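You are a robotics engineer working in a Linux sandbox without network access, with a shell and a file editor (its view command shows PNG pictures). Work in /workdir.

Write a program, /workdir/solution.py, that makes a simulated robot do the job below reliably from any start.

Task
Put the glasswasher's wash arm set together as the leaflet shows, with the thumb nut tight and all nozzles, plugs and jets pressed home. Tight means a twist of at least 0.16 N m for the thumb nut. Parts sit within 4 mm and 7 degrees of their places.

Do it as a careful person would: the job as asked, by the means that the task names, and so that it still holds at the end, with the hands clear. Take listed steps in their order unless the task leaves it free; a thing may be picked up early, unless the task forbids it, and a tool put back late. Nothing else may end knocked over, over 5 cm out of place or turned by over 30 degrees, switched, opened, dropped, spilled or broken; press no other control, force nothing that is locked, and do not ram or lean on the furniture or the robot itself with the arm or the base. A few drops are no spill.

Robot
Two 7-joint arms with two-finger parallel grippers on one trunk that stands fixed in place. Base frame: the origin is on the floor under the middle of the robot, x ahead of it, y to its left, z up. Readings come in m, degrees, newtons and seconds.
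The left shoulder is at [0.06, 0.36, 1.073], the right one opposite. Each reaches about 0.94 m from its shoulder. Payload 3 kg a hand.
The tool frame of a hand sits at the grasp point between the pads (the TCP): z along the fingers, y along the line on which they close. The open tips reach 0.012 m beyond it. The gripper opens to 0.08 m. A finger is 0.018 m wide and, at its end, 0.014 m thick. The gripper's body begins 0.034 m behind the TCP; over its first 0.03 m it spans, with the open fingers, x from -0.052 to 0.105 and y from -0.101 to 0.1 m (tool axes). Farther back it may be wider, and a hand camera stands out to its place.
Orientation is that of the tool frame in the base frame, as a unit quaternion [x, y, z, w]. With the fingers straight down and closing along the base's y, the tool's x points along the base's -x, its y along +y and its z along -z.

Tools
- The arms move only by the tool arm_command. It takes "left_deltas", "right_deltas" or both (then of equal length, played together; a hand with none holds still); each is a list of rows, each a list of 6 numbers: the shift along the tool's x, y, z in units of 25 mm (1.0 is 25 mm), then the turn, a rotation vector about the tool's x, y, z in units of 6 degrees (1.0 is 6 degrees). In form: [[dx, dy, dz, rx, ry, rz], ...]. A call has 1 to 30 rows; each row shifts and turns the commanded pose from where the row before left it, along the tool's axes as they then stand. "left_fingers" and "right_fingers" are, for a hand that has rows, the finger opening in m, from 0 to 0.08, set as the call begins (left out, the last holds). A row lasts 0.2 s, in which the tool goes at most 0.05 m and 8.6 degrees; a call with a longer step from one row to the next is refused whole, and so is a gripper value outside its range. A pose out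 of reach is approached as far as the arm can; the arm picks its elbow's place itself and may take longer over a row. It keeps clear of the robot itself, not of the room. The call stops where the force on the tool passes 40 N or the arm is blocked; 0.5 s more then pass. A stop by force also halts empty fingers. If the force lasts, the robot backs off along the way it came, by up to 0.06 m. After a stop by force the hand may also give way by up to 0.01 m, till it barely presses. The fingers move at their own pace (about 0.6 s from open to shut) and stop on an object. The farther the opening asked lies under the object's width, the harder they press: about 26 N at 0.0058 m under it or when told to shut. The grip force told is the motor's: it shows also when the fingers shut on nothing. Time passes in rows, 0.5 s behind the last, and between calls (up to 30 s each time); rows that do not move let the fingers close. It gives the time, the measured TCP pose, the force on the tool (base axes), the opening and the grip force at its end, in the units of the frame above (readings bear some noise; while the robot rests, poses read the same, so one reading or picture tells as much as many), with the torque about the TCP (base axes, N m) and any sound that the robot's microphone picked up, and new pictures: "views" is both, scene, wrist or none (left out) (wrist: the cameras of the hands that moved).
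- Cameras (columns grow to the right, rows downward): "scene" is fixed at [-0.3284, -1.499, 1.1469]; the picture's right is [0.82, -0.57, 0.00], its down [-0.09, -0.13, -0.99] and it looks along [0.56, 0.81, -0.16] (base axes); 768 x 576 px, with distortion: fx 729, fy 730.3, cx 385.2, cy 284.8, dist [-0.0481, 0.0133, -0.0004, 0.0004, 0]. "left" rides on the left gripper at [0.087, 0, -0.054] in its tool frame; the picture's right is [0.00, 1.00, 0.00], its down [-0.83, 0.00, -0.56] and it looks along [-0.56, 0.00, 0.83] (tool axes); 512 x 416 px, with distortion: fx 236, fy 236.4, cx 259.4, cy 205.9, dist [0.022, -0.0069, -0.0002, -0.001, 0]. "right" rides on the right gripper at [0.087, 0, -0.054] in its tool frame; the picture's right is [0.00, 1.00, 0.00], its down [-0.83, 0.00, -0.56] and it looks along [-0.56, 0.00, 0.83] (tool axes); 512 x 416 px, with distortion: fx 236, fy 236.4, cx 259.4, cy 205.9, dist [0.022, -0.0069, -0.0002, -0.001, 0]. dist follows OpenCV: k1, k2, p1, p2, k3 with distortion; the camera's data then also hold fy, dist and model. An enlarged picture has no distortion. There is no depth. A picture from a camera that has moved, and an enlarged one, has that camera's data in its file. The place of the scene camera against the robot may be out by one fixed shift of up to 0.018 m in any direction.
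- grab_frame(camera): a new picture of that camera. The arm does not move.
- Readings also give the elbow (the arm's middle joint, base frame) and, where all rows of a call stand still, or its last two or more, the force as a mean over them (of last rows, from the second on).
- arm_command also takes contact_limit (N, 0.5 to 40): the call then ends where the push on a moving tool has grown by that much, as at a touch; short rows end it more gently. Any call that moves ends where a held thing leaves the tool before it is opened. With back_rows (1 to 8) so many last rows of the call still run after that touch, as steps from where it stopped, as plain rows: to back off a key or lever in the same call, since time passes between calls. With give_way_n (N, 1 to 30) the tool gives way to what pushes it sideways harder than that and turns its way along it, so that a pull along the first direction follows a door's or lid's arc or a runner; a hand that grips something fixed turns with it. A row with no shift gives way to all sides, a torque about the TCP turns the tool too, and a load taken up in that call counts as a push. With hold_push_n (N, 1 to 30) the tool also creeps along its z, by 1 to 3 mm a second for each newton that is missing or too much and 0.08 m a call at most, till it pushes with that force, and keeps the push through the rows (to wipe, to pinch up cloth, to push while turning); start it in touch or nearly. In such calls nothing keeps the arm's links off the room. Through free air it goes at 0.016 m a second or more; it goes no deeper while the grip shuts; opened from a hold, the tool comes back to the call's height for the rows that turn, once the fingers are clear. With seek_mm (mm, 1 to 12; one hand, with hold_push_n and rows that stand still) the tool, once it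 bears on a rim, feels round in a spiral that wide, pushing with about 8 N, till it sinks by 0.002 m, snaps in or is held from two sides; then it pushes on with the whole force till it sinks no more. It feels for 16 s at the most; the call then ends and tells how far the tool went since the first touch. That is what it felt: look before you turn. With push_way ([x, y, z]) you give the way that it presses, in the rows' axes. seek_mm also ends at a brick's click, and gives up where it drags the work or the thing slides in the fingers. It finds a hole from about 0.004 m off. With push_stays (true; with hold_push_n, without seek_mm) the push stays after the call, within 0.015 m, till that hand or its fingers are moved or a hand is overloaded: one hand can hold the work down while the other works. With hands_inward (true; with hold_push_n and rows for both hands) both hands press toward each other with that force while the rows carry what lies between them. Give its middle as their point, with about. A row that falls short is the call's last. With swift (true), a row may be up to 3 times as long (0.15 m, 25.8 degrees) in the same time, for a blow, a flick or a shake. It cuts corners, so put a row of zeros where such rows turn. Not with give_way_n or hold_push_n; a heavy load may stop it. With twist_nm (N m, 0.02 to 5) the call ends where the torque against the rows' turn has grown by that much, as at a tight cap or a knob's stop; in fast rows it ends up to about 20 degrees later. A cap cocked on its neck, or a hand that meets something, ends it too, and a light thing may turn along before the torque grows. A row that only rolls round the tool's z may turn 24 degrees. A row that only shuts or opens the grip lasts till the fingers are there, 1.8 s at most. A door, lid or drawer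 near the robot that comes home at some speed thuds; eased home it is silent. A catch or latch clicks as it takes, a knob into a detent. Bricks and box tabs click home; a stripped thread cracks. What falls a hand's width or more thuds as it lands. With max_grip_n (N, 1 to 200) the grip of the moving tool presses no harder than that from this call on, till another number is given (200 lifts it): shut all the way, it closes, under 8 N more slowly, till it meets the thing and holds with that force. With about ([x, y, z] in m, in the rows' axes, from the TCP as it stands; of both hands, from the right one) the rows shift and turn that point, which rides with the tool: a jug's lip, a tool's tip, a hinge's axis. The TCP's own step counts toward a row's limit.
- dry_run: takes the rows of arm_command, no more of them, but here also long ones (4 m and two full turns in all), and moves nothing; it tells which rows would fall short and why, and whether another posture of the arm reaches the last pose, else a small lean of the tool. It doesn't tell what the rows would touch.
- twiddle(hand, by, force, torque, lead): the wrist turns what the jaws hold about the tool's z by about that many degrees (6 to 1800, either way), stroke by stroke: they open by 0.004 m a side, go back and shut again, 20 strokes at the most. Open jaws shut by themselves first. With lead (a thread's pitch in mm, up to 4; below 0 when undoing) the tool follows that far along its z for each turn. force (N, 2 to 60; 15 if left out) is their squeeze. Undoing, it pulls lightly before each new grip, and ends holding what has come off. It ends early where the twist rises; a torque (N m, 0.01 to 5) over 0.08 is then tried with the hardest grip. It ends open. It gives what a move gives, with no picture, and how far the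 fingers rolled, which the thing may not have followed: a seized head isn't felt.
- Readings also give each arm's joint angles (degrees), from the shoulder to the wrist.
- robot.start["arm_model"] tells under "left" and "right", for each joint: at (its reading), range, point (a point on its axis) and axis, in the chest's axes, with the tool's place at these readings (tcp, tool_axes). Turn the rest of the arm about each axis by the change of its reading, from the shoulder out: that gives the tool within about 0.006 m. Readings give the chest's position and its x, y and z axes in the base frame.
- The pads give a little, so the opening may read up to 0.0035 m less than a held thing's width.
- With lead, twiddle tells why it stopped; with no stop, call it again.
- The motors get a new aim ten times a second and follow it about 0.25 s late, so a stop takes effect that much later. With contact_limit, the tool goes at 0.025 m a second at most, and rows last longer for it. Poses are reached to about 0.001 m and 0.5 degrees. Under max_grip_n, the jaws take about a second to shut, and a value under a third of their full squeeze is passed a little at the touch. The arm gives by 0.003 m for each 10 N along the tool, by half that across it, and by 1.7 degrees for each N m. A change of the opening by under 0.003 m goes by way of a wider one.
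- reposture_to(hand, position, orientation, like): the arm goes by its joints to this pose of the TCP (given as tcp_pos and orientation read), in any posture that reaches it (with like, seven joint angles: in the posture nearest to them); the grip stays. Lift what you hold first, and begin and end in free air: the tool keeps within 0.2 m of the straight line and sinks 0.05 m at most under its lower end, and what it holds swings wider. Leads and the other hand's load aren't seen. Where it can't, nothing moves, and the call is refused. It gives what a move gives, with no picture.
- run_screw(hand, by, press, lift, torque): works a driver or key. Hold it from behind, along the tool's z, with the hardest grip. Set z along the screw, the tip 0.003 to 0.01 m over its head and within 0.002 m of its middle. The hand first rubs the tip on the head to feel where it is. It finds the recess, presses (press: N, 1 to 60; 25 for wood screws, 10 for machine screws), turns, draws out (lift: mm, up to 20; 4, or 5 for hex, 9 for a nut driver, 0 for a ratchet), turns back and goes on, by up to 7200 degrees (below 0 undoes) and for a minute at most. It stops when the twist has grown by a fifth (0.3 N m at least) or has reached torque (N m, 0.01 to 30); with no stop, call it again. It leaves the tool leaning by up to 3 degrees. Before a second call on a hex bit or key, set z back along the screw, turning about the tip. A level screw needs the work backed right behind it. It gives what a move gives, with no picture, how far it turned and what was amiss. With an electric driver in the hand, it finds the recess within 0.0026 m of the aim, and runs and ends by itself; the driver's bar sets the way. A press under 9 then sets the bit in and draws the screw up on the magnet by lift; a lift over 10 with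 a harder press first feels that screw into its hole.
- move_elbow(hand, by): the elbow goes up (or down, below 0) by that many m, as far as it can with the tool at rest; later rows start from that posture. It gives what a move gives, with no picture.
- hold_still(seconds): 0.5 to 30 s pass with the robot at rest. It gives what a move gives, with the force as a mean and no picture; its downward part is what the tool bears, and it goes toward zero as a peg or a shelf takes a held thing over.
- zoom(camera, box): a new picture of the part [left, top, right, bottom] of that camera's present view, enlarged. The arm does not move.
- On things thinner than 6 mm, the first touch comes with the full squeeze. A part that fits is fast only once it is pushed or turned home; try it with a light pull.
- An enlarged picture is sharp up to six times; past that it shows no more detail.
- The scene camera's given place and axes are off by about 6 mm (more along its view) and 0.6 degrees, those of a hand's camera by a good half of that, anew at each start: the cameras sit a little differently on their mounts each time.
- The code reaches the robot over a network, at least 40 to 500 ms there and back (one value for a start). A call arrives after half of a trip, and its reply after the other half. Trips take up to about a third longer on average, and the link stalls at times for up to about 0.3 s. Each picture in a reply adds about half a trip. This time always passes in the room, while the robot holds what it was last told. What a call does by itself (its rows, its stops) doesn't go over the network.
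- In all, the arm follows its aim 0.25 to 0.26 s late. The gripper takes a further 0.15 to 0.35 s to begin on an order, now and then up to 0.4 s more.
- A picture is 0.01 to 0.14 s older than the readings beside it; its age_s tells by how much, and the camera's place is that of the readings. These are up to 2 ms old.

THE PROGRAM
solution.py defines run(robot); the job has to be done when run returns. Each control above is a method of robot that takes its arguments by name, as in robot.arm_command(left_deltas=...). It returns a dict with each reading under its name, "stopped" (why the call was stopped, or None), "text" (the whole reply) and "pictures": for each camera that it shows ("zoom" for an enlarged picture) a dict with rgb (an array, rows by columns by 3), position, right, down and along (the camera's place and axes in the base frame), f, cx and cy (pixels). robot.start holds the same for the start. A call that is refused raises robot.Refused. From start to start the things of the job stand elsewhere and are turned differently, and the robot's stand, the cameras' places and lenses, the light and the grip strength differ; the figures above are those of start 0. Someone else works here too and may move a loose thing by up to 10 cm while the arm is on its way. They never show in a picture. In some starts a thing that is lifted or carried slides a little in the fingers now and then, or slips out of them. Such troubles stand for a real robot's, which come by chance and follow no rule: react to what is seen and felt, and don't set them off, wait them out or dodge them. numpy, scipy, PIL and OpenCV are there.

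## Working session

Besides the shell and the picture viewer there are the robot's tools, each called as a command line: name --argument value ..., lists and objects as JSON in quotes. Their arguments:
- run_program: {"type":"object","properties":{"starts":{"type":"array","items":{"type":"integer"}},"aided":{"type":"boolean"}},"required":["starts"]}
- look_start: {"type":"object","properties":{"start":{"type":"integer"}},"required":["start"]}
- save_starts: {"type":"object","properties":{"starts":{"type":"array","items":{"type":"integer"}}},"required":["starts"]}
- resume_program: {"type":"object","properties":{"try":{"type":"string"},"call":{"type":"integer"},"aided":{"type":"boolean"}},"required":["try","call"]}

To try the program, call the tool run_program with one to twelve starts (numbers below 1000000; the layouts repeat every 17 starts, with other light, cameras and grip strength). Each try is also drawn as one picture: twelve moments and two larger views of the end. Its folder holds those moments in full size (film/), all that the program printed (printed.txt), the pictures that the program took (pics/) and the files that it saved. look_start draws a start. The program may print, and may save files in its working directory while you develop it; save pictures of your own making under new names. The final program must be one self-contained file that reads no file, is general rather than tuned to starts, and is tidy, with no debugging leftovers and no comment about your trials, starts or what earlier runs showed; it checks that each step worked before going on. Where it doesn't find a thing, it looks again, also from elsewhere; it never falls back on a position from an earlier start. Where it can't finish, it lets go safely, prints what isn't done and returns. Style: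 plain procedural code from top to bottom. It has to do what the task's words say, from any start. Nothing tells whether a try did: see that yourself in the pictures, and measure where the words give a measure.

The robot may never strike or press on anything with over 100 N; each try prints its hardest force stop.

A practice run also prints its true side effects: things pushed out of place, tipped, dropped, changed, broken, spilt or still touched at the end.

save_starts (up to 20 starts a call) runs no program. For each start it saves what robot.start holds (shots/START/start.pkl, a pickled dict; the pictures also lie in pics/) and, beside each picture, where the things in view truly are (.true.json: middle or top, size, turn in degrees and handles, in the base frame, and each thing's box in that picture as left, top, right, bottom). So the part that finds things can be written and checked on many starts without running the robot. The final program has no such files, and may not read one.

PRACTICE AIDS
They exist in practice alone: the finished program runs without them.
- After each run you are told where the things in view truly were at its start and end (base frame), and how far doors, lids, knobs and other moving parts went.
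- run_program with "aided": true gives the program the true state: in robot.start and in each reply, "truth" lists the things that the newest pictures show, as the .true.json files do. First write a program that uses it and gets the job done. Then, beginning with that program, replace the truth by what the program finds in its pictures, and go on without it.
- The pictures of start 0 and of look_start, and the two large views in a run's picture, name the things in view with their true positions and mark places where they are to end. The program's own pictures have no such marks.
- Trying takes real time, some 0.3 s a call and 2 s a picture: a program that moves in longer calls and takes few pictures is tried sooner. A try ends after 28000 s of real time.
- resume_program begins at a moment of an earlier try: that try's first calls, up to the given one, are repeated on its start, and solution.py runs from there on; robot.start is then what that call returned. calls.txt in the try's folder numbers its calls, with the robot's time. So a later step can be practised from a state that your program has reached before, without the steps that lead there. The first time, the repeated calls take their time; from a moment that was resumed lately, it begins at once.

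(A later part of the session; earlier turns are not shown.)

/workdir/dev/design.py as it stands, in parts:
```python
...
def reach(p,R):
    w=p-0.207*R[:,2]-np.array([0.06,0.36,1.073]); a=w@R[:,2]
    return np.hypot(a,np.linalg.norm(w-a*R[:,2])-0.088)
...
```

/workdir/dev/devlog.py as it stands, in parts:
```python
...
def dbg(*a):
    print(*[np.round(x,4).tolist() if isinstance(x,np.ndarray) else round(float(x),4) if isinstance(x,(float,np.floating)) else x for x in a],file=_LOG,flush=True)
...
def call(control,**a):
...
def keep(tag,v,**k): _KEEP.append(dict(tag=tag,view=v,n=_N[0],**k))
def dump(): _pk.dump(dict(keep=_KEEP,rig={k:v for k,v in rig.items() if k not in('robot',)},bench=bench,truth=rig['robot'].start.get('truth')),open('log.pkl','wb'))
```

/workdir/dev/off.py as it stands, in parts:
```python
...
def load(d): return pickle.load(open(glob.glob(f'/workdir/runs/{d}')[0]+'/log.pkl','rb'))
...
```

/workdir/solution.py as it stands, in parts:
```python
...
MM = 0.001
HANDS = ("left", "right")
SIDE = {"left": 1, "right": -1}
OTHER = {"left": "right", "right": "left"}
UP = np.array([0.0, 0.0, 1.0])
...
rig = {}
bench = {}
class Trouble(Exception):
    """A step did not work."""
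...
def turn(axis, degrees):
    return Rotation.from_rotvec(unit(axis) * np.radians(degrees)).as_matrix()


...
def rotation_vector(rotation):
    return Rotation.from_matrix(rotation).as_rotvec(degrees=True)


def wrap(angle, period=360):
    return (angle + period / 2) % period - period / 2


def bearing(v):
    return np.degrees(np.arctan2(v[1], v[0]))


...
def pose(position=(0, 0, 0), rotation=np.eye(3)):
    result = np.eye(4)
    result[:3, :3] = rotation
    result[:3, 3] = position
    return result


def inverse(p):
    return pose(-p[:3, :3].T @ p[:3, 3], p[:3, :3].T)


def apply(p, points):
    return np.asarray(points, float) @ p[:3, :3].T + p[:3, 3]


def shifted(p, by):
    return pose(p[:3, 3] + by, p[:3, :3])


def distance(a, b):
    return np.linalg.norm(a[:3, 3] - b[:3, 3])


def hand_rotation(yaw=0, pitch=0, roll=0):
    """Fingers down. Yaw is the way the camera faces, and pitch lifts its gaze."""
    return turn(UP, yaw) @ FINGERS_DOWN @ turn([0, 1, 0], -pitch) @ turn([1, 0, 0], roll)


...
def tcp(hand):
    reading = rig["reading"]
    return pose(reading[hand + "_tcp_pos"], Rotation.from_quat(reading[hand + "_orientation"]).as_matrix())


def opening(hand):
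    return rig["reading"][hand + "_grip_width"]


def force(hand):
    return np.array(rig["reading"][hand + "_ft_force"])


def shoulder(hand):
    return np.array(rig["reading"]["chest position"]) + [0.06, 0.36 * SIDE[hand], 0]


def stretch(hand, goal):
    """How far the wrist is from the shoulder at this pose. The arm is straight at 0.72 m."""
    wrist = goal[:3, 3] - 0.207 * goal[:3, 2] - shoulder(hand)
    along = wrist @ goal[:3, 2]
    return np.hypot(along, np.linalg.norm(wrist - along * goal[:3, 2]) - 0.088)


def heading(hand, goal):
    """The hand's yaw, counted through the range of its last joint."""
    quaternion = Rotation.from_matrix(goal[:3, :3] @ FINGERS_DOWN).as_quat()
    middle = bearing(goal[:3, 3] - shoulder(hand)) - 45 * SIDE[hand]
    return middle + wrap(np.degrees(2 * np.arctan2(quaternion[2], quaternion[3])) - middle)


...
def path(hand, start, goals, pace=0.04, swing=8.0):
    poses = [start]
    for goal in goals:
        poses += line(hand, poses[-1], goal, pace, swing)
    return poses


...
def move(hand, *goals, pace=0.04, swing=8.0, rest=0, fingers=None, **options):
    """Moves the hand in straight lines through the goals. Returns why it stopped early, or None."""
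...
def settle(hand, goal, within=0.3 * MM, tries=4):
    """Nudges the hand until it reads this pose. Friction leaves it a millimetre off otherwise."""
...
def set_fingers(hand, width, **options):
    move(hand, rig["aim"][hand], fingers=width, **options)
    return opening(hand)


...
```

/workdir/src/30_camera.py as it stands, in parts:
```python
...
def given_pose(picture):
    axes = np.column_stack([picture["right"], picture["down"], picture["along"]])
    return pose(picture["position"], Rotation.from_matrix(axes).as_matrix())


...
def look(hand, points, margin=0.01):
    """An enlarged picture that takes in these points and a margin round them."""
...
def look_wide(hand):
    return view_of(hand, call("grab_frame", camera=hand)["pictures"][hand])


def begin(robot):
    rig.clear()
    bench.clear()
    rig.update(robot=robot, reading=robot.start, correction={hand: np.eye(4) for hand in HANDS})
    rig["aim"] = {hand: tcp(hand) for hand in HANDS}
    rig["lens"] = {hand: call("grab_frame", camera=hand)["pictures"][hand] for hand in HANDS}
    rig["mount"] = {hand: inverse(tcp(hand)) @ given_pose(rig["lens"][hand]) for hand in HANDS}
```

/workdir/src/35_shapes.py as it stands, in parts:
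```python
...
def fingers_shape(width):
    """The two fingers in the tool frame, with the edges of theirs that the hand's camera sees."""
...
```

View /workdir/pics/s.png

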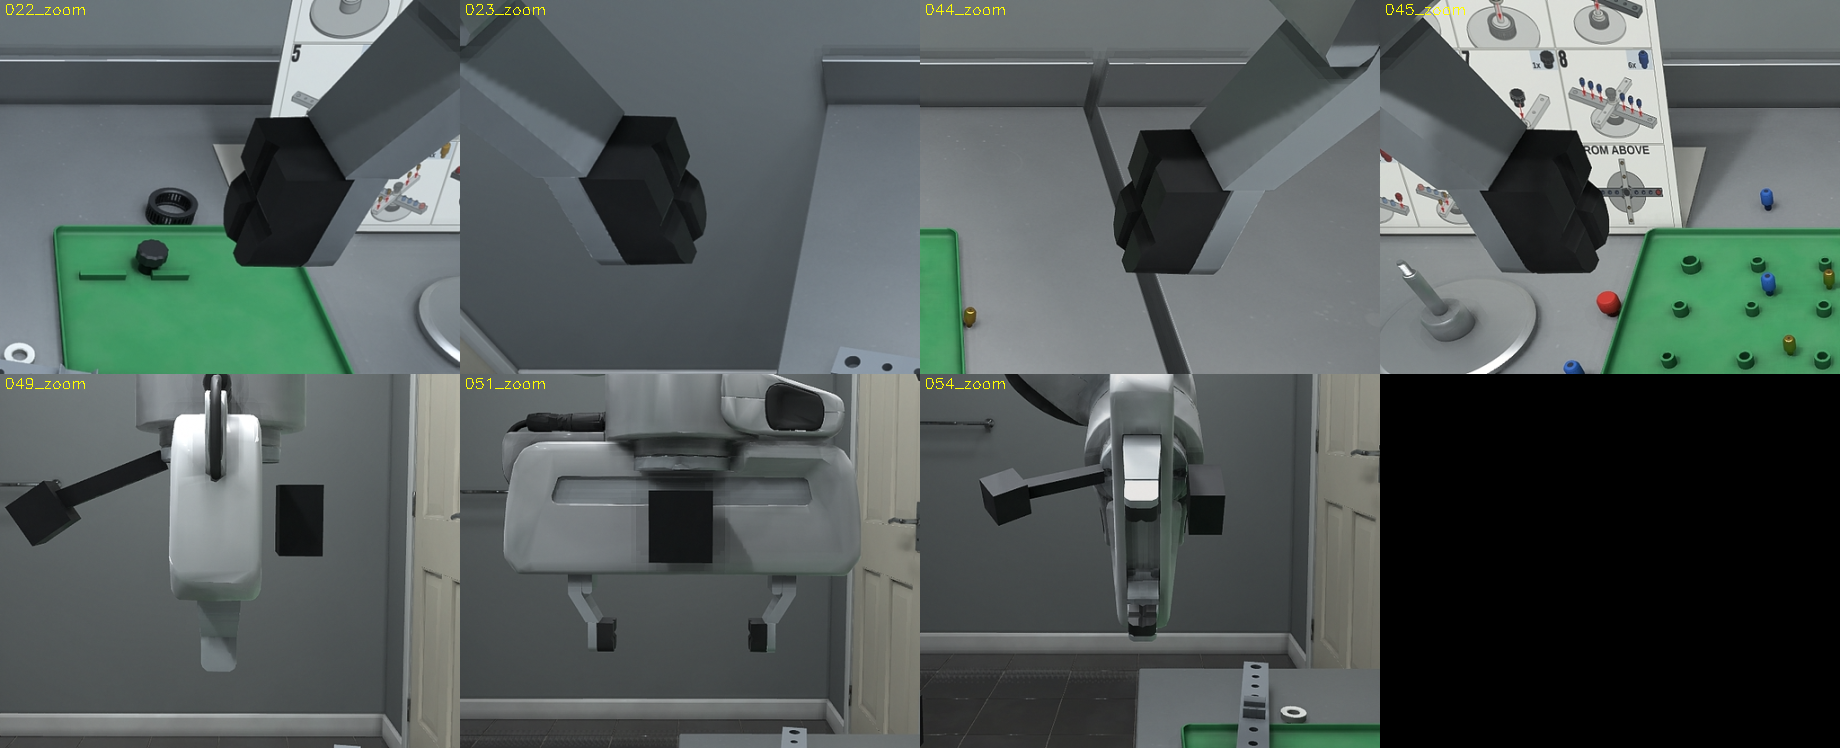

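```bash
cd /workdir
python3 - <<'E'
p='/workdir/src/30_camera.py'
s=open(p).read()
i=s.index('def begin(robot):')
s=s[:i]+'''def begin(robot):
    rig.clear()
    bench.clear()
    rig.update(robot=robot, reading=robot.start, correction={hand: np.eye(4) for hand in HANDS}, lens={}, mount={})
    call("hold_still", seconds=0.5)
    rig["aim"] = {hand: tcp(hand) for hand in HANDS}


def calibrate(hand):
    """Finds how the camera really sits on the hand, from the way it sees the open fingers."""
    rig["lens"][hand] = call("grab_frame", camera=hand)["pictures"][hand]
    mount = rig["mount"][hand] = inverse(tcp(hand)) @ given_pose(rig["lens"][hand])
    rig["correction"][hand] = np.eye(4)
    fingers = dict(fingers_shape(opening(hand)), boxes=[])
    views = []
    for edges in np.split(fingers["lines"], 2):
        view = look(hand, apply(tcp(hand), edges), 10 * MM)
        views.append({"rgb": view["rgb"], "f": view["f"], "middle": view["middle"], "camera": mount})
    seen, support = fit(fingers, np.eye(4), views, (9, 9, 16), 0.5, mount[:3, :3])
    rig["correction"][hand] = inverse(seen @ mount) @ mount
    return support > 0.6


'''
open(p,'w').write(s)
E
cat > src/50_room.py <<'E'
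# ---------------------------------------------------------------- keeping clear of things

# The palm, the box on its back, the camera's strut, the camera, the flange and the wrist (tool frame).
HAND_BODY = np.array([[(-20, -101, -105), (20, 101, -34)], [(-52, -18, -80), (-20, 18, -43)],
                      [(20, -8, -100), (75, 8, -60)], [(72, -15, -82), (105, 15, -46)],
                      [(-52, -98, -150), (52, 98, -100)], [(-66, -66, -280), (66, 66, -150)]]) * MM
TRAY_HALF = np.array([165, 135]) * MM
TRAY_FLOOR = 4 * MM


def box_skin(low, high, spacing=5 * MM):
    """Points on the faces of a box."""
    counts = np.ceil((np.subtract(high, low)) / spacing).astype(int) + 1
    grid = np.stack(np.meshgrid(*map(np.linspace, low, high, counts)), axis=-1).reshape(-1, 3)
    return grid[(np.isclose(grid, low) | np.isclose(grid, high)).any(axis=1)]


def circle(radius, z, spacing=4 * MM):
    angles = np.linspace(0, 2 * np.pi, int(2 * np.pi * radius / spacing) + 4, endpoint=False)
    return np.column_stack([radius * np.cos(angles), radius * np.sin(angles), np.full(len(angles), z)])


def skin(kind):
    """Points on the surface of a part, in its own frame."""
    shape = SHAPES[kind]
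    if "skin" not in shape:
        points = [box_skin(low, high, 6 * MM) for low, high in shape["boxes"]]
        for a, b in zip(shape["profile"], shape["profile"][1:]):
            points += [circle(*ring) for ring in np.linspace(b, a, int(np.linalg.norm(b - a) / (7 * MM)) + 1, False)]
        shape["skin"] = np.vstack(points + [circle(*ring) for ring in shape["profile"][:1]])
    return shape["skin"]


def bounds(kind):
    return np.array([skin(kind).min(axis=0), skin(kind).max(axis=0)])


def middle_of(thing):
    return apply(thing["place"], bounds(thing["kind"]).mean(axis=0))


def furnish(trays):
    """Notes the trays, with their rims, ribs and sockets, and the leaflet that stands behind them."""
    across = trays["left"][:3, 3] - trays["right"][:3, 3]
    station = pose(trays["right"][:3, 3] + across / 2, turn(UP, bearing(across) - 90))
    rim = box_skin((*-TRAY_HALF, 0), (*TRAY_HALF, 4 * MM), 4 * MM)
    rim = rim[(np.abs(rim[:, :2]) > TRAY_HALF - 6 * MM).any(axis=1) & (rim[:, 2] > 0)] + [0, 0, 8 * MM]
    ribs = [box_skin(np.array([x - 4, near, 12]) * MM, np.array([x + 4, far, 12]) * MM)
            for x in (-85, 85) for near, far in ((-8, 31), (59, 109))]
    sockets = [circle((11 if abs(x + y) == 180 else 8.5) * MM, 16 * MM) + np.array([x, y, 0]) * MM
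               for x in (-105, -35, 35, 105) for y in (-75, 0, 75)]
    sheet = box_skin((0, -0.213, 0), (0, 0.213, 0.305), 0.012) @ turn([0, 1, 0], 30).T
    foot = box_skin((0, -0.213, 6 * MM), (0.19, 0.213, 6 * MM), 0.012)
    bench.update(station=station, trays=trays, table=station[2, 3])
    bench["fixed"] = np.vstack([apply(trays["left"], np.vstack([rim, *ribs])),
                                apply(trays["right"], np.vstack([rim, *sockets])),
                                apply(station, np.vstack([sheet, foot]) + [TRAY_HALF[0], 0, 0])])


def floor_at(points):
    """The height of the table or tray under these points."""
    on_tray = [(np.abs(apply(inverse(tray), points)[..., :2]) < TRAY_HALF).all(axis=-1) for tray in bench["trays"].values()]
    return bench["table"] + TRAY_FLOOR * np.any(on_tray, axis=0)


def obstacles(but=None, extra=()):
    things = [thing for thing in [*bench["things"], *extra] if thing is not but and not thing.get("held")]
    return np.vstack([bench["fixed"]] + [apply(thing["place"], skin(thing["kind"])) for thing in things])


def gap(boxes, place, points, enough=0.03):
    """The least distance from the points to boxes that stand at this place, or enough if it is more."""
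    local = apply(inverse(place), points)
    near = ((local > boxes[:, 0].min(axis=0) - enough) & (local < boxes[:, 1].max(axis=0) + enough)).all(axis=1)
    beyond = np.maximum(boxes[:, 0] - local[near, None], local[near, None] - boxes[:, 1])
    distances = np.linalg.norm(np.maximum(beyond, 0), axis=-1) + np.minimum(beyond.max(axis=-1), 0)
    return distances.min(initial=enough)


def corners_of(boxes):
    return np.vstack([np.where(choice, boxes[:, 1], boxes[:, 0]) for choice in itertools.product((0, 1), repeat=3)])


def clearance(tool, width, points, load=None):
    """How near the hand, and the thing that it holds, come to these points and to the table."""
    corners = apply(tool, corners_of(HAND_BODY))
    least = min((corners[:, 2] - floor_at(corners)).min(),
                gap(np.vstack([HAND_BODY, fingers_shape(width)["boxes"]]), tool, points))
    if load:
        least = min(least, gap(bounds(load["kind"])[None], tool @ load["in hand"], points))
    return least


def strain(hand, tool):
    """A cost for how awkward this pose is for the arm. It is infinite out of reach."""
    twist = abs(heading(hand, tool) - bearing(tool[:3, 3] - shoulder(hand)) + 45 * SIDE[hand])
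    length = stretch(hand, tool)
    if twist > 150 or length > 0.705:
        return np.inf
    return (abs(wrap(heading(hand, tool))) / 180) ** 2 + (twist / 150) ** 6 + (max(length - 0.66, 0) / 0.04) ** 2


def crowding(room, wanted=12 * MM):
    """A cost for having only this much room. It is infinite where things touch."""
    return np.inf if room < 0.5 * MM else 10 * (max(wanted - room, 0) / wanted) ** 3


def route(hand, goal, load):
    """The shortest way to the goal that keeps clear of everything, as a list of poses."""
    start, width, points = rig["aim"][hand], opening(hand), obstacles()
    wanted = min(0.022, *(clearance(end, width, points, load) - 1 * MM for end in (start, goal)))
    front = bench["station"][0, 3] + 0.03
    ways = []
    for rise, fall, round_front in itertools.product(np.arange(0, 0.25, 0.03), np.arange(0, 0.25, 0.03), (0, 1)):
        way = [shifted(start, rise * UP), shifted(goal, fall * UP), goal]
        if round_front:
            way[1:1] = [shifted(p, [min(front - p[0, 3], 0), 0, 0]) for p in way[:2]]
        ways.append((sum(map(distance, [start] + way, way)) + 0.5 * (rise + fall), way))
    best, most = None, -np.inf
    for _, way in sorted(ways, key=lambda entry: entry[0]):
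        spare = 0
        for step in path(hand, start, way, 0.025, 10)[1:]:
            near_end = min(distance(step, start), distance(step, goal)) < 0.05
            spare = min(spare, clearance(step, width, points, load) - (wanted if near_end else 0.022),
                        0.715 - stretch(hand, step))
            if spare <= most:
                break
        if spare > most:
            best, most = way, spare
        if most >= 0:
            break
    return [b for a, b in zip([start] + best, best) if not np.allclose(a, b)] or [goal]


def rest_pose(hand):
    return pose([0.33, 0.47 * SIDE[hand], bench["table"] + 0.33], hand_rotation())


def park(hand):
    if distance(rig["aim"][hand], rest_pose(hand)) > 0.02:
        move(hand, *route(hand, rest_pose(hand), None))


def travel(hand, goal, load=None):
    """Takes the hand through free air to the goal, with the other one out of the way."""
    park(OTHER[hand])
    stopped = move(hand, *route(hand, goal, load), rest=1)
    if stopped:
        raise Trouble(f"the {hand} hand was stopped on its way: {stopped}")


E
cat > dev/e5.py <<'E'
TIP={"strainer":13,"ring":1.8,"wash arm":4,"rinse arm":3,"nut":17,"nozzle":13.5,"plug":13,"jet":12.5}
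def width_of(kind): return 2*bounds(kind)[1,1]
def grip_of(kind,pitch):
    R=hand_rotation(0,pitch); p=np.radians(pitch)
    c=np.array([0.03*('arm' in kind),0,(TIP[kind]+9*np.cos(p)+9*abs(np.sin(p)))*MM])
    return pose(c-3*MM*R[:,2],R)
def spins(kind): return (0,180) if 'arm' in kind else range(0,360,15)
def back(t,d): return shifted(t,-d*t[:3,2])
def plan(hand,kind,place,grip,width,pts,lift=0):
    best=(np.inf,None)
    for s in spins(kind):
        t=shifted(place@pose(rotation=turn(UP,s))@grip,lift*UP); c=strain(hand,t)
        if c<best[0]:
            c+=crowding(min(clearance(back(t,d),width,pts) for d in(0,0.02,0.06)))
            if c<best[0]: best=(c,s,t)
    return best
def pts_of(th): return apply(th['place'],corners_of(bounds(th['kind'])[None]))
def pick(hand,th,pitch):
    kind=th['kind']; grip=grip_of(kind,pitch); w=min(width_of(kind)+0.016,0.08)
    c,s,t=plan(hand,kind,th['place'],grip,w,obstacles(th)); dbg('PICK',kind,c,s)
    g=pose(rotation=turn(UP,s))@grip
    set_fingers(hand,w); travel(hand,back(t,0.06))
    v=[look(hand,pts_of(th) if 'arm' not in kind else apply(th['place'],[[-.07,0,0],[.07,0,0]]))]
    tilt=2 if 'arm' in kind else 0
    th['place'],sup=fit(SHAPES[kind],th['place'],v,(4,4,2),tilt); dbg('fit',th['place'][:3,3],sup); keep('hover',v[0],kind=kind,place=th['place'])
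    t=th['place']@g
    move(hand,back(t,0.022)); move(hand,t,contact_limit=5,rest=1)
    dbg('err',(inverse(t)@tcp(hand))[:3,3]*1000)
    set_fingers(hand,0,max_grip_n=40)
    th['held']=True; th['in hand']=inverse(tcp(hand))@th['place']
    move(hand,back(t,0.04),rest=2)
    inhand(hand,th)
def inhand(hand,th,extra=()):
    kind=th['kind']; th['place']=tcp(hand)@th['in hand']
    v=look(hand,np.vstack([pts_of(th) if 'arm' not in kind else apply(th['place'],[[-.05,0,0],[.05,0,0]]),*extra]),0.006)
    p,sup=fit(SHAPES[kind],v['tool']@th['in hand'],[v],(2.5,1.5,2.5),(1,5,1 if 'arm' in kind else 0),v['tool'][:3,:3]); keep('held',v,kind=kind,place=p)
    new=inverse(v['tool'])@p
    dbg('INHAND',kind,sup,'was',th['in hand'][:3,3]*1000,'now',new[:3,3]*1000,'rot',rotation_vector(new[:3,:3]@th['in hand'][:3,:3].T))
    th['in hand']=new; th['place']=p
    return v
def above(hand,th,seat,lift,pts=None):
    kind=th['kind']; w=min(width_of(kind)+0.008,0.08)
    c,s,t=plan(hand,kind,seat,inverse(th['in hand']),w,obstacles(th) if pts is None else pts,lift); dbg('MOUNT',kind,c,s)
    return seat@pose(rotation=turn(UP,s))
def tool_for(th,seat,up): return shifted(seat,up*UP)@inverse(th['in hand'])
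def release(hand,th,seat):
    set_fingers(hand,min(width_of(th['kind'])+0.010,0.08)); th['held']=False; th['place']=seat
    move(hand,shifted(rig['aim'][hand],0.07*UP),rest=1)
    v=look(hand,pts_of(th) if 'arm' not in th['kind'] else apply(seat,[[-.1,0,0],[.1,0,0]]))
    p,sup=fit(SHAPES[th['kind']],seat,[v],(1,1,4),(.5,.5,4*('arm' in th['kind'])),blockers=[(SHAPES[t['kind']],t['place']) for t in bench['things'] if t is not th and distance(t['place'],seat)<.15]); keep('done',v,kind=th['kind'],place=p)
    dbg('DONE',th['kind'],(p[:3,3]-seat[:3,3])*1000,rotation_vector(p[:3,:3]@seat[:3,:3].T),sup)
    if 'arm' in th['kind']: th['place']=pose(seat[:3,3],turn(UP,bearing(p[:3,0])))
NAMES={'spindle hub':'hub','intake strainer':'strainer','bearing ring':'ring','wash arm':'wash arm','rinse arm':'rinse arm','thumb nut':'nut','wash nozzle':'nozzle','flushing plug':'plug','rinse jet':'jet'}
def run(robot):
  try: run_(robot)
  finally: dump()
def run_(robot):
    begin(robot); truth=robot.start['truth']
    for h in HANDS: move(h,shifted(tcp(h),[0,0,0.1]),pose([0.36,0.27*SIDE[h],1.16],hand_rotation()),rest=2)
    for h in HANDS: dbg('cal',calibrate(h),rig['mount'][h][:3,3]*1000,rig['correction'][h][:3,3]*1000)
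    furnish({'left':pose([.655,.255,.74]),'right':pose([.655,-.355,.74])})
    T=bench['things']=[]
    for t in truth:
        k=NAMES[t['name']]; T.append(dict(kind=k,place=pose(np.array(t['centre'])-[0,0,t['size'][2]/2],turn(UP,t['yaw']))))
    of=lambda k:[t for t in T if t['kind']==k]
    hub=of('hub')[0]; V=[]
    for yaw in(-40,20):
        travel('left',pose(hub['place'][:3,3]+[0,0,0.15],hand_rotation(yaw)))
        V.append(look('left',apply(hub['place'],[[0,0,0],[0,0,.094]]),0.022))
    hub['place'],sup=fit(SHAPES['hub'],pose(hub['place'][:3,3]),V,(3,3,2),0); dbg('hub',hub['place'][:3,3],sup)
    H=hub['place']; at=lambda z,yaw=0:pose(H[:3,3]+z*MM*UP,turn(UP,yaw))
    hand='left'
    for th,z,drop,pitch,yaw in((of('strainer')[0],12,27,12,0),(of('ring')[0],34,16,0,0),(of('wash arm')[0],42,0,0,-55),(of('rinse arm')[0],58,0,0,None),(of('ring')[1],72,0,0,0),(of('nut')[0],81,13,0,0)):
        kind=th['kind']
        if yaw is None: yaw=bearing(of('wash arm')[0]['place'][:3,0])+90
        pick(hand,th,pitch)
        seat=above(hand,th,at(z,yaw),drop*MM,bench['fixed'])
        up=(94-z+6)*MM
        travel(hand,tool_for(th,seat,up+0.01),th)
        v=inhand(hand,th,[apply(H,[[0,0,.06],[0,0,.094]])])
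        p,sup=fit(SHAPES['hub'],H,[v],(2,2,.5),0,blockers=[(SHAPES[t['kind']],t['place']) for t in T if t is not hub and distance(t['place'],H)<.13]); dbg('hub again',(p[:3,3]-H[:3,3])*1000,sup)
        g=tool_for(th,seat,up); move(hand,g,rest=1); settle(hand,g)
        if kind=='nut':
            dbg(move(hand,tool_for(th,seat,0.005),contact_limit=4,rest=1))
            for i in range(4):
                r=call('twiddle',hand=hand,by=1500,force=20,torque=0.25,lead=1.25)
                if 'twist' in r['text'] or 'tight' in r['text']: break
            rig['aim'][hand]=tcp(hand)
        else:
            dbg(move(hand,tool_for(th,seat,drop*MM-(0.002 if not drop else 0)),contact_limit=8,rest=2))
        dbg('height over seat',((tcp(hand)@th['in hand'])[:3,3]-seat[:3,3])*1000)
        release(hand,th,seat)
    hand='right'; W=of('wash arm')[0]; Rn=of('rinse arm')[0]
    for th,arm,x,top,pitch in((of('nozzle')[0],W,40,16,0),(of('nozzle')[3],W,98,16,18),(of('plug')[1],W,130,16,0),(of('jet')[0],Rn,-108,14,0)):
        kind=th['kind']; stem=SHAPES[kind]['profile'][2,1]
        pick(hand,th,pitch)
        if arm is Rn and apply(arm['place'],[x*MM,0,0])[0]>H[0,3]: x=-x
        seat=above(hand,th,pose(apply(arm['place'],[x*MM,0,top*MM-stem])),0.004)
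        travel(hand,tool_for(th,seat,0.045),th)
        v=look(hand,[seat[:3,3]],0.035)
        p,sup=fit(SHAPES[arm['kind']],arm['place'],[v],(1,1,.7),(.3,.3,3),blockers=[(SHAPES[t['kind']],t['place']) for t in T if t is not arm and distance(t['place'],H)<.15]); keep('hole',v,kind=arm['kind'],place=p)
        dbg('arm again',(p[:3,3]-arm['place'][:3,3])*1000,rotation_vector(p[:3,:3]@arm['place'][:3,:3].T),sup)
        seat=pose(apply(p,[x*MM,0,top*MM-stem]),seat[:3,:3])
        inhand(hand,th)
        g=tool_for(th,seat,stem+0.003); move(hand,g,rest=1); settle(hand,g)
        inhand(hand,th,[[seat[:3,3]]])
        for d in np.arange(stem,-0.0061,-0.002):
            move(hand,tool_for(th,seat,d),rest=2); dbg('   depth',((tcp(hand)@th['in hand'])[:3,3]-seat[:3,3])*1000,force(hand))
            if force(hand)[2]>22: break
        inhand(hand,th,[[seat[:3,3]]])
        release(hand,th,seat)
        keep('wide',look_wide(hand))
    park(hand)
E
cat > dev/mk.sh <<'E'
#!/bin/bash
cd /workdir; cat src/*.py $( [ -n "$1" ] && echo dev/devlog.py ) $( [ -n "$1" ] && [ "$1" != log ] && echo dev/$1.py ) > solution.py; python3 -m py_compile solution.py && wc -l solution.py
E
chmod +x dev/mk.sh; dev/mk.sh e5
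```

```text
827 solution.py
```

run_program --starts '[0]' --aided true

```text
start 0: the program ran to its end; ended at 566 s after 256 calls; force stops 0; side effects: none; picture: runs/007_start0/film.png
truly, at the start (base frame, m): spindle hub middle [0.661, -0.055, 0.787], turned 34.0 degrees; intake strainer middle [0.855, 0.247, 0.75], turned 2.0 degrees; bearing ring middle [0.626, 0.432, 0.744], turned -178.0 degrees; bearing ring middle [0.474, 0.189, 0.744], turned 14.0 degrees; wash arm middle [0.571, 0.384, 0.767], turned -100.0 degrees; rinse arm middle [0.522, -0.036, 0.747], turned -89.0 degrees; thumb nut middle [0.754, 0.288, 0.758], turned 165.0 degrees; wash nozzle middle [0.6, -0.196, 0.752], turned -45.0 degrees; wash nozzle middle [0.548, -0.371, 0.756], turned 87.0 degrees; wash nozzle middle [0.565, -0.405, 0.756], turned -89.0 degrees; wash nozzle middle [0.875, -0.356, 0.752], turned 99.0 degrees; wash nozzle middle [0.511, -0.428, 0.756], turned -43.0 degrees; wash nozzle middle [0.718, -0.371, 0.756], turned -43.0 degrees; flushing plug middle [0.693, -0.206, 0.751], turned -31.0 degrees; flushing plug middle [0.499, -0.188, 0.751], turned -36.0 degrees; rinse jet middle [0.727, -0.435, 0.755], turned 135.0 degrees
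truly, at the end (base frame, m): spindle hub middle [0.661, -0.055, 0.787], turned 34.0 degrees; intake strainer middle [0.661, -0.055, 0.762], turned 0.0 degrees; bearing ring middle [0.661, -0.054, 0.778], turned -158.0 degrees; bearing ring middle [0.661, -0.054, 0.816], turned 4.0 degrees; wash arm middle [0.661, -0.054, 0.795], turned -50.0 degrees; rinse arm middle [0.661, -0.054, 0.805], turned 40.0 degrees; thumb nut middle [0.661, -0.055, 0.835], turned -77.0 degrees; wash nozzle middle [0.687, -0.085, 0.801], turned -13.0 degrees; wash nozzle middle [0.548, -0.371, 0.756], turned 87.0 degrees; wash nozzle middle [0.565, -0.405, 0.756], turned -89.0 degrees; wash nozzle middle [0.724, -0.129, 0.804], turned 76.0 degrees; wash nozzle middle [0.511, -0.428, 0.756], turned -43.0 degrees; wash nozzle middle [0.718, -0.371, 0.756], turned -43.0 degrees; flushing plug middle [0.693, -0.206, 0.751], turned -31.0 degrees; flushing plug middle [0.748, -0.151, 0.805], turned -126.0 degrees; rinse jet middle [0.572, -0.131, 0.746], turned 117.0 degrees
```

```bash
cd /workdir && cat > dev/lg.sh <<'E'
#!/bin/bash
# lg.sh RUN START  -> compact log
sed -E "s/ q\[[^]]*\]//g; s/'(left|right)_deltas'/n/; s/arm_command //; s/'//g; s/left_|right_//g" /workdir/runs/$1_start$2/log.txt | grep -v 'zoom {' 
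E
chmod +x dev/lg.sh; dev/lg.sh 007 0 | cut -c1-330 | sed -n 1,140p
```

```text
  #1 t=1.3 hold_still {seconds: 0.5} | l p[0.406, 0.0613, 1.1094] F[0.6, 0.1, 0.4] T[-0.01, -0.02, 0.01] w0.08 g0.0| r p[0.4124, -0.3608, 1.0812] F[0.8, 0.3, -1.4] T[-0.02, 0.03, 0.01] w0.0801 g0.0 
  #2 t=4.4 {n: 11} | l p[0.3602, 0.272, 1.1605] F[-0.5, 0.5, -0.4] T[0.01, 0.0, -0.02] w0.08 g0.0 
  #3 t=6.8 {n: 8} | r p[0.3602, -0.2707, 1.1603] F[-0.7, 0.5, -0.2] T[-0.02, 0.02, 0.02] w0.0801 g0.1 
  #4 grab_frame {camera: left}
cal True [87.2, -0.5, -53.8] [0.9368, 2.6566, 4.9748]
  #7 grab_frame {camera: right}
cal True [86.3, 0.6, -53.2] [-4.4908, 2.4946, 1.0348]
  #10 t=13.1 {n: 6} | r p[0.3278, -0.4711, 1.0687] F[0.5, 1.6, 0.0] T[-0.04, -0.01, 0.0] w0.0801 g0.1 
  #11 t=17.0 {n: 14} | l p[0.6605, -0.0561, 0.8882] F[0.7, 0.7, -0.5] T[0.02, 0.01, -0.02] w0.08 g0.1 
  #13 t=20.3 {n: 9} | l p[0.6602, -0.0561, 0.8893] F[0.2, 0.1, -0.1] T[-0.01, 0.01, -0.01] w0.08 g0.1 
hub [0.6613, -0.0547, 0.7415] 0.8555
PICK strainer 0.7942 345
  #15 t=23.1 {n: 1, fingers: 0.0736} | l p[0.6603, -0.056, 0.8894] F[0.6, -0.1, 0.9] T[-0.01, 0.0, -0.02] w0.0737 g0.2 
  #16 t=26.4 {n: 11} | l p[0.8429, 0.2491, 0.8252] F[-0.1, -0.3, 0.0] T[0.01, 0.02, 0.02] w0.0737 g0.1 
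fit [0.8553, 0.2465, 0.7409] 0.8896
  #18 t=28.2 {n: 1} | l p[0.8515, 0.2457, 0.7906] F[0.7, -0.4, 1.3] T[0.02, 0.07, 0.03] w0.0737 g0.1 
  #19 t=30.2 {n: 2, contact_limit: 5} | l p[0.8544, 0.2461, 0.7671] F[-0.1, -0.4, 0.6] T[0.01, 0.03, -0.03] w0.0737 g0.1 
err [0.293, -0.5957, 0.3771]
  #20 t=32.2 {n: 1, max_grip_n: 40, fingers: 0.0} | l p[0.8544, 0.2461, 0.7671] F[-0.4, -0.9, 0.6] T[0.01, 0.01, -0.01] w0.0567 g25.9 
  #21 t=33.9 {n: 4} | l p[0.8482, 0.2471, 0.8061] F[0.6, 0.1, 0.0] T[-0.03, 0.02, -0.01] w0.0568 g26.4 
INHAND strainer 0.8856 was [4.5944, 0.6522, 25.7849] now [4.8943, 0.0052, 25.8489] rot [0.2084, -0.0844, -0.0002]
MOUNT strainer 0.0134 0
  #23 t=38.1 {n: 12} | l p[0.662, -0.0562, 0.8783] F[0.6, -0.7, 0.2] T[0.02, 0.0, 0.01] w0.0567 g25.7 
INHAND strainer 0.891 was [4.8943, 0.0052, 25.8489] now [4.9079, -0.0076, 25.8268] rot [0.0467, 0.014, -0.0]
hub again [-0.0151, 0.0362, -0.0272] 0.807
  #25 t=40.2 {n: 2} | l p[0.6609, -0.0556, 0.8684] F[-0.3, -0.8, 0.3] T[0.0, 0.01, 0.01] w0.0567 g26.5 
  #26 t=41.6 {n: 2} | l p[0.661, -0.0554, 0.8677] F[-0.1, -0.4, -0.9] T[-0.02, -0.02, 0.0] w0.0567 g25.7 
  #27 t=42.9 {n: 2} | l p[0.661, -0.0543, 0.8669] F[0.5, 0.7, 0.2] T[0.0, -0.02, 0.02] w0.0567 g25.6 
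  #28 t=44.1 {n: 2} | l p[0.6601, -0.0545, 0.8677] F[1.0, -0.1, 0.2] T[-0.02, 0.0, -0.01] w0.0567 g25.7 
  #29 t=45.4 {n: 2} | l p[0.6612, -0.0544, 0.868] F[-0.1, 0.5, -0.1] T[0.0, -0.01, -0.04] w0.0567 g26.4 
  #30 t=49.2 {n: 4, contact_limit: 8} | l p[0.6612, -0.0545, 0.8074] F[0.0, 0.6, -0.8] T[-0.02, -0.03, 0.0] w0.0567 g25.9 
None
height over seat [0.5247, 0.117, 27.6442]
  #31 t=50.7 {n: 1, fingers: 0.0676} | l p[0.6612, -0.0545, 0.8075] F[-0.4, -0.9, 0.1] T[0.0, 0.01, -0.01] w0.0675 g0.0 
  #32 t=52.2 {n: 3} | l p[0.6591, -0.0542, 0.8786] F[-1.2, 0.1, -0.5] T[-0.01, 0.01, 0.03] w0.0675 g0.0 
DONE strainer [0.3067, 0.2171, -0.2201] [-0.0647, -0.0625, -0.0] 0.9561
PICK ring 3.2665 150
  #34 t=54.6 {n: 1, fingers: 0.0457} | l p[0.6591, -0.0542, 0.8785] F[0.3, -0.6, -0.6] T[-0.01, 0.02, -0.01] w0.0459 g0.1 
  #35 t=58.4 {n: 14} | l p[0.6281, 0.4339, 0.8144] F[0.3, 0.7, -0.6] T[0.0, 0.01, 0.03] w0.0459 g0.0 
fit [0.6259, 0.4321, 0.7407] 0.8845
  #37 t=60.3 {n: 1} | l p[0.6271, 0.434, 0.7789] F[0.0, -0.4, 0.1] T[0.02, -0.03, 0.0] w0.0459 g0.1 
  #38 t=62.3 {n: 2, contact_limit: 5} | l p[0.6269, 0.4326, 0.756] F[0.3, -0.6, 0.0] T[-0.02, 0.0, 0.03] w0.0459 g0.0 
err [-0.6398, 0.9071, -1.503]
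  #39 t=64.3 {n: 1, max_grip_n: 40, fingers: 0.0} | l p[0.6269, 0.4324, 0.756] F[0.8, 0.8, 0.3] T[-0.02, 0.02, 0.02] w0.0283 g25.8 
  #40 t=66.0 {n: 4} | l p[0.6275, 0.4334, 0.7942] F[-0.3, -1.1, -0.2] T[0.05, -0.02, 0.02] w0.0283 g25.9 
INHAND ring 0.8453 was [0.7056, -0.7216, 15.3048] now [0.0817, 0.0466, 15.483] rot [0.019, -1.1964, -0.0001]
MOUNT ring 0.0133 195
  #42 t=71.0 {n: 15} | l p[0.6619, -0.0527, 0.8657] F[1.2, 0.3, 0.0] T[-0.01, 0.04, 0.0] w0.0283 g25.2 
INHAND ring 0.8818 was [0.0817, 0.0466, 15.483] now [-0.213, 0.0392, 15.7161] rot [-0.0357, -0.0512, -0.0001]
hub again [0.0719, 0.0041, -0.0701] 0.8398
  #44 t=73.2 {n: 2} | l p[0.662, -0.0527, 0.8561] F[0.5, 1.0, 0.8] T[-0.02, -0.01, 0.04] w0.0283 g26.4 
  #45 t=74.5 {n: 2} | l p[0.6615, -0.055, 0.8574] F[0.6, -0.2, -0.2] T[-0.01, -0.02, 0.0] w0.0283 g25.7 
  #46 t=75.8 {n: 2} | l p[0.661, -0.056, 0.8575] F[1.0, 0.2, -0.7] T[0.01, 0.02, -0.02] w0.0283 g26.0 
  #47 t=77.1 {n: 2} | l p[0.6606, -0.0542, 0.8573] F[-0.7, 0.2, 0.4] T[0.0, 0.04, 0.02] w0.0283 g25.5 
  #48 t=78.4 {n: 2} | l p[0.6619, -0.0546, 0.8576] F[-0.2, 0.1, -0.3] T[0.02, -0.03, -0.04] w0.0283 g25.2 
  #49 t=81.7 {n: 4, contact_limit: 8} | l p[0.6618, -0.0545, 0.8085] F[1.8, -1.9, 2.1] T[-0.06, 0.0, -0.01] w0.028 g25.4 
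None
height over seat [0.4434, 0.1956, 17.3093]
  #50 t=83.2 {n: 1, fingers: 0.0397} | l p[0.6618, -0.0538, 0.8077] F[-0.4, 0.8, -0.4] T[0.04, -0.01, 0.02] w0.0398 g0.0 
  #51 t=84.7 {n: 3} | l p[0.6607, -0.0551, 0.879] F[0.3, 0.2, 0.5] T[-0.01, -0.02, 0.0] w0.0398 g0.0 
DONE ring [0.1027, -0.4219, 0.0432] [-0.0114, -0.0418, 0.0] 0.834
PICK wash arm 0.3109 0
  #53 t=86.7 {n: 1, fingers: 0.048} | l p[0.6606, -0.0552, 0.8787] F[0.3, -0.1, -0.5] T[-0.02, 0.0, 0.01] w0.048 g0.0 
  #54 t=90.0 {n: 12} | l p[0.5639, 0.3536, 0.8299] F[0.3, -0.6, -0.2] T[-0.02, 0.0, 0.0] w0.048 g0.0 
fit [0.5708, 0.383, 0.7541] 0.9247
  #56 t=91.9 {n: 1} | l p[0.5639, 0.3518, 0.7909] F[0.6, 0.2, 1.0] T[0.02, -0.04, 0.02] w0.048 g0.2 
  #57 t=93.9 {n: 2, contact_limit: 5} | l p[0.5639, 0.3525, 0.7694] F[0.3, -0.2, -0.6] T[0.01, 0.0, 0.0] w0.048 g0.1 
err [-1.1943, -1.1387, 0.5911]
  #58 t=95.9 {n: 1, max_grip_n: 40, fingers: 0.0} | l p[0.5638, 0.3525, 0.7695] F[0.5, -0.1, -0.4] T[-0.01, 0.03, -0.02] w0.0319 g26.2 
  #59 t=97.6 {n: 4} | l p[0.5646, 0.352, 0.811] F[-0.1, 1.4, -1.8] T[-0.06, -0.02, 0.01] w0.0319 g26.1 
INHAND wash arm 0.9259 was [31.135, 1.3111, 15.6575] now [32.4978, 0.084, 15.4013] rot [-0.0502, 0.366, -0.081]
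MOUNT wash arm 0.2581 0
  #61 t=102.8 {n: 15} | l p[0.6809, -0.0833, 0.8687] F[0.5, -0.5, -1.5] T[-0.08, -0.04, 0.01] w0.0319 g25.6 
INHAND wash arm 0.885 was [32.4978, 0.084, 15.4013] now [32.5906, 0.0995, 15.5021] rot [-0.02, 0.4615, 0.0557]
hub again [-0.3886, 0.8325, 0.0903] 0.5421
  #63 t=105.0 {n: 2} | l p[0.681, -0.0813, 0.859] F[0.4, 0.4, -2.1] T[-0.02, -0.04, 0.01] w0.0319 g26.4 
  #64 t=106.3 {n: 2} | l p[0.6798, -0.0823, 0.8566] F[-0.2, -0.2, -1.8] T[-0.05, -0.01, 0.01] w0.0319 g26.0 
  #65 t=107.6 {n: 2} | l p[0.6795, -0.0808, 0.8571] F[-0.1, 0.0, -1.1] T[-0.05, -0.03, 0.0] w0.0319 g26.1 
  #66 t=108.9 {n: 2} | l p[0.6796, -0.0808, 0.8576] F[0.3, 0.0, -1.4] T[-0.05, -0.02, 0.0] w0.0319 g25.6 
  #67 t=110.2 {n: 2} | l p[0.6796, -0.0808, 0.857] F[0.2, 0.7, -1.6] T[-0.04, -0.03, -0.03] w0.0319 g26.2 
  #68 t=113.9 {n: 4, contact_limit: 8} | l p[0.6799, -0.0809, 0.7983] F[-0.2, 0.5, -0.8] T[-0.01, -0.02, -0.02] w0.0319 g26.1 
None
height over seat [0.1795, 0.4423, -0.9967]
  #69 t=115.9 {n: 1, fingers: 0.042} | l p[0.6799, -0.0809, 0.7982] F[-0.2, -0.1, 0.3] T[-0.04, -0.01, -0.05] w0.042 g0.2 
  #70 t=117.4 {n: 3} | l p[0.6795, -0.0808, 0.8678] F[-0.5, -0.9, -0.5] T[-0.02, -0.02, 0.0] w0.042 g0.1 
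DONE wash arm [0.3046, 0.0775, -0.853] [-0.049, -0.0228, -0.332] 0.8698
PICK rinse arm 0.3119 0
  #72 t=119.8 {n: 1, fingers: 0.0376} | l p[0.6796, -0.0808, 0.8676] F[1.0, -0.2, 0.1] T[0.01, -0.03, 0.0] w0.0377 g0.1 
  #73 t=122.5 {n: 8} | l p[0.5228, -0.066, 0.8128] F[0.6, -0.2, 0.4] T[0.0, -0.02, -0.02] w0.0377 g0.0 
fit [0.522, -0.0365, 0.7406] 0.955
  #75 t=124.4 {n: 1} | l p[0.5225, -0.0659, 0.7752] F[0.4, -0.3, -1.0] T[-0.06, -0.01, 0.01] w0.0377 g0.1 
  #76 t=126.4 {n: 2, contact_limit: 5} | l p[0.5227, -0.066, 0.7532] F[-0.3, -0.1, 0.0] T[-0.01, 0.02, 0.0] w0.0377 g0.1 
err [0.4731, 0.0522, 2.3793]
  #77 t=128.1 {n: 1, max_grip_n: 40, fingers: 0.0} | l p[0.5227, -0.0659, 0.7532] F[0.0, 0.0, -0.1] T[-0.03, 0.03, 0.01] w0.0219 g25.6 
  #78 t=129.8 {n: 4} | l p[0.5215, -0.0651, 0.7945] F[-0.5, 0.1, -1.5] T[-0.09, -0.02, 0.0] w0.0219 g26.5 
INHAND rinse arm 0.9844 was [29.4547, -0.1436, 12.5553] now [30.4909, -0.0792, 12.5189] rot [0.0001, -0.5213, 0.1018]
MOUNT rinse arm 0.2116 0
  #80 t=136.1 {n: 20} | l p[0.6864, -0.0373, 0.8628] F[0.4, 0.3, -1.8] T[0.02, -0.05, 0.0] w0.0219 g25.8 
INHAND rinse arm 0.9739 was [30.4909, -0.0792, 12.5189] now [30.3679, -0.0018, 12.5172] rot [-0.0162, -0.8074, 0.0194]
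hub again [-0.6068, 0.2841, -0.0798] 0.4924
  #82 t=138.3 {n: 2} | l p[0.6858, -0.0369, 0.8524] F[0.6, 0.4, -1.3] T[0.07, -0.05, -0.01] w0.0219 g25.9 
  #83 t=139.6 {n: 2} | l p[0.6865, -0.0373, 0.8526] F[-1.0, 0.0, -2.3] T[0.03, -0.05, 0.02] w0.0219 g26.3 
  #84 t=140.9 {n: 2} | l p[0.6867, -0.0373, 0.8542] F[-1.0, 0.1, -2.3] T[0.02, -0.07, 0.0] w0.0219 g25.6 
  #85 t=142.2 {n: 2} | l p[0.686, -0.0373, 0.8539] F[0.4, -0.7, -1.8] T[0.06, -0.08, 0.0] w0.0219 g25.5 
  #86 t=143.5 {n: 2} | l p[0.6867, -0.0378, 0.8523] F[0.3, 0.0, -1.5] T[0.02, -0.06, 0.01] w0.0219 g25.9 
  #87 t=145.7 {n: 4, contact_limit: 8} | l p[0.6862, -0.0377, 0.831] F[-0.4, 0.6, -0.7] T[0.01, -0.08, -0.01] w0.0219 g25.5 stopped in row 2 (left hand): the force on the tool changed by as much as was asked; the commanded pose now lies on the rows line, as far along as the tool got stopped in row 2 (left hand): the force on the
stopped in row 2 (left hand): the force on the tool changed by as much as was asked; the commanded pose now lies on the rows line, as far along as the tool got
height over seat [-0.1971, -0.4842, 19.5951]
  #88 t=147.2 {n: 1, fingers: 0.0316} | l p[0.6863, -0.0378, 0.8314] F[-0.4, 0.5, -0.2] T[0.05, -0.02, -0.02] w0.0319 g0.0 
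  #89 t=148.7 {n: 3} | l p[0.6869, -0.0359, 0.9007] F[-0.7, -0.3, 0.6] T[0.03, 0.03, -0.02] w0.0319 g0.0 
DONE rinse arm [-0.4825, 0.1742, -0.8488] [-0.0043, -0.0364, 0.2448] 0.9583
PICK ring 1.3657 345
  #91 t=151.0 {n: 1, fingers: 0.0457} | l p[0.687, -0.0361, 0.8998] F[0.4, 0.6, -0.7] T[-0.02, 0.02, -0.02] w0.0463 g0.1 
  #92 t=154.0 {n: 10} | l p[0.4743, 0.1887, 0.8136] F[-0.7, 0.1, 0.5] T[0.01, -0.01, -0.02] w0.0463 g0.0 
fit [0.474, 0.1891, 0.741] 0.9272
  #94 t=156.0 {n: 1} | l p[0.4754, 0.1899, 0.7776] F[-0.7, -0.1, -0.9] T[0.01, 0.03, -0.02] w0.0463 g0.0 
  #95 t=157.9 {n: 2, contact_limit: 5} | l p[0.4746, 0.1896, 0.7548] F[0.6, -1.0, 0.6] T[0.02, -0.02, 0.01] w0.0463 g0.1 
err [-0.5453, 0.4644, 0.025]
  #96 t=160.1 {n: 1, max_grip_n: 40, fingers: 0.0} | l p[0.4747, 0.1896, 0.7549] F[-0.6, 0.4, 0.6] T[-0.02, 0.01, 0.02] w0.0288 g26.0 
  #97 t=161.8 {n: 4} | l p[0.4745, 0.1894, 0.7956] F[0.1, 0.2, -0.7] T[-0.01, -0.03, 0.01] w0.0288 g26.1 
INHAND ring 0.8129 was [0.5605, -0.4127, 13.8804] now [-0.4594, 0.0799, 14.7223] rot [0.0968, -1.123, -0.0004]
MOUNT ring 0.0134 0
  #99 t=165.8 {n: 11} | l p[0.6626, -0.0576, 0.8663] F[-0.6, 0.4, -0.3] T[0.01, -0.04, 0.02] w0.0288 g25.4 
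INHAND ring 0.8941 was [-0.4594, 0.0799, 14.7223] now [-0.4617, 0.0454, 14.7713] rot [-0.0056, 0.022, 0.0]
hub again [-0.3891, 0.0789, 0.0075] 0.7778
  #101 t=168.1 {n: 2} | l p[0.6618, -0.0557, 0.8565] F[-0.4, 0.6, -0.5] T[-0.01, -0.03, 0.01] w0.0288 g26.3 
  #102 t=169.3 {n: 2} | l p[0.6605, -0.0548, 0.8556] F[0.3, 0.0, 0.0] T[0.0, 0.0, 0.02] w0.0288 g25.6 
  #103 t=170.7 {n: 2} | l p[0.661, -0.0539, 0.8566] F[-0.1, 0.1, 0.3] T[0.0, 0.01, -0.01] w0.0288 g25.6 
  #104 t=171.9 {n: 2} | l p[0.6617, -0.0546, 0.8564] F[-0.4, -0.2, 0.6] T[0.0, 0.03, 0.01] w0.0288 g26.1 
  #105 t=173.2 {n: 2} | l p[0.6613, -0.0554, 0.8566] F[-0.3, -0.1, 0.2] T[0.02, -0.01, 0.01] w0.0288 g26.0 
  #106 t=175.7 {n: 3, contact_limit: 8} | l p[0.6616, -0.0547, 0.8278] F[2.6, -2.0, 1.9] T[-0.05, -0.02, -0.02] w0.0288 g26.1 
None
height over seat [0.3904, -0.0222, -0.452]
  #107 t=177.2 {n: 1, fingers: 0.0397} | l p[0.6609, -0.0542, 0.8267] F[0.4, 0.4, 0.8] T[-0.03, 0.01, 0.02] w0.0401 g0.1 
  #108 t=178.7 {n: 3} | l p[0.6616, -0.0545, 0.8964] F[0.7, -0.6, 0.4] T[0.0, -0.03, -0.03] w0.0401 g0.1 
DONE ring [-0.0357, -0.0217, -0.4499] [-0.0367, -0.0884, -0.0] 0.9299
PICK nut 0.1556 195
  #110 t=181.1 {n: 1, fingers: 0.049} | l p[0.6615, -0.0545, 0.8959] F[0.1, 0.3, 0.3] T[-0.01, -0.02, -0.04] w0.0491 g0.1 
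  #111 t=184.4 {n: 11} | l p[0.7556, 0.2877, 0.8315] F[-0.6, 0.1, 0.3] T[0.02, -0.03, 0.01] w0.0491 g0.0 
fit [0.7553, 0.2885, 0.744] 0.4354
```

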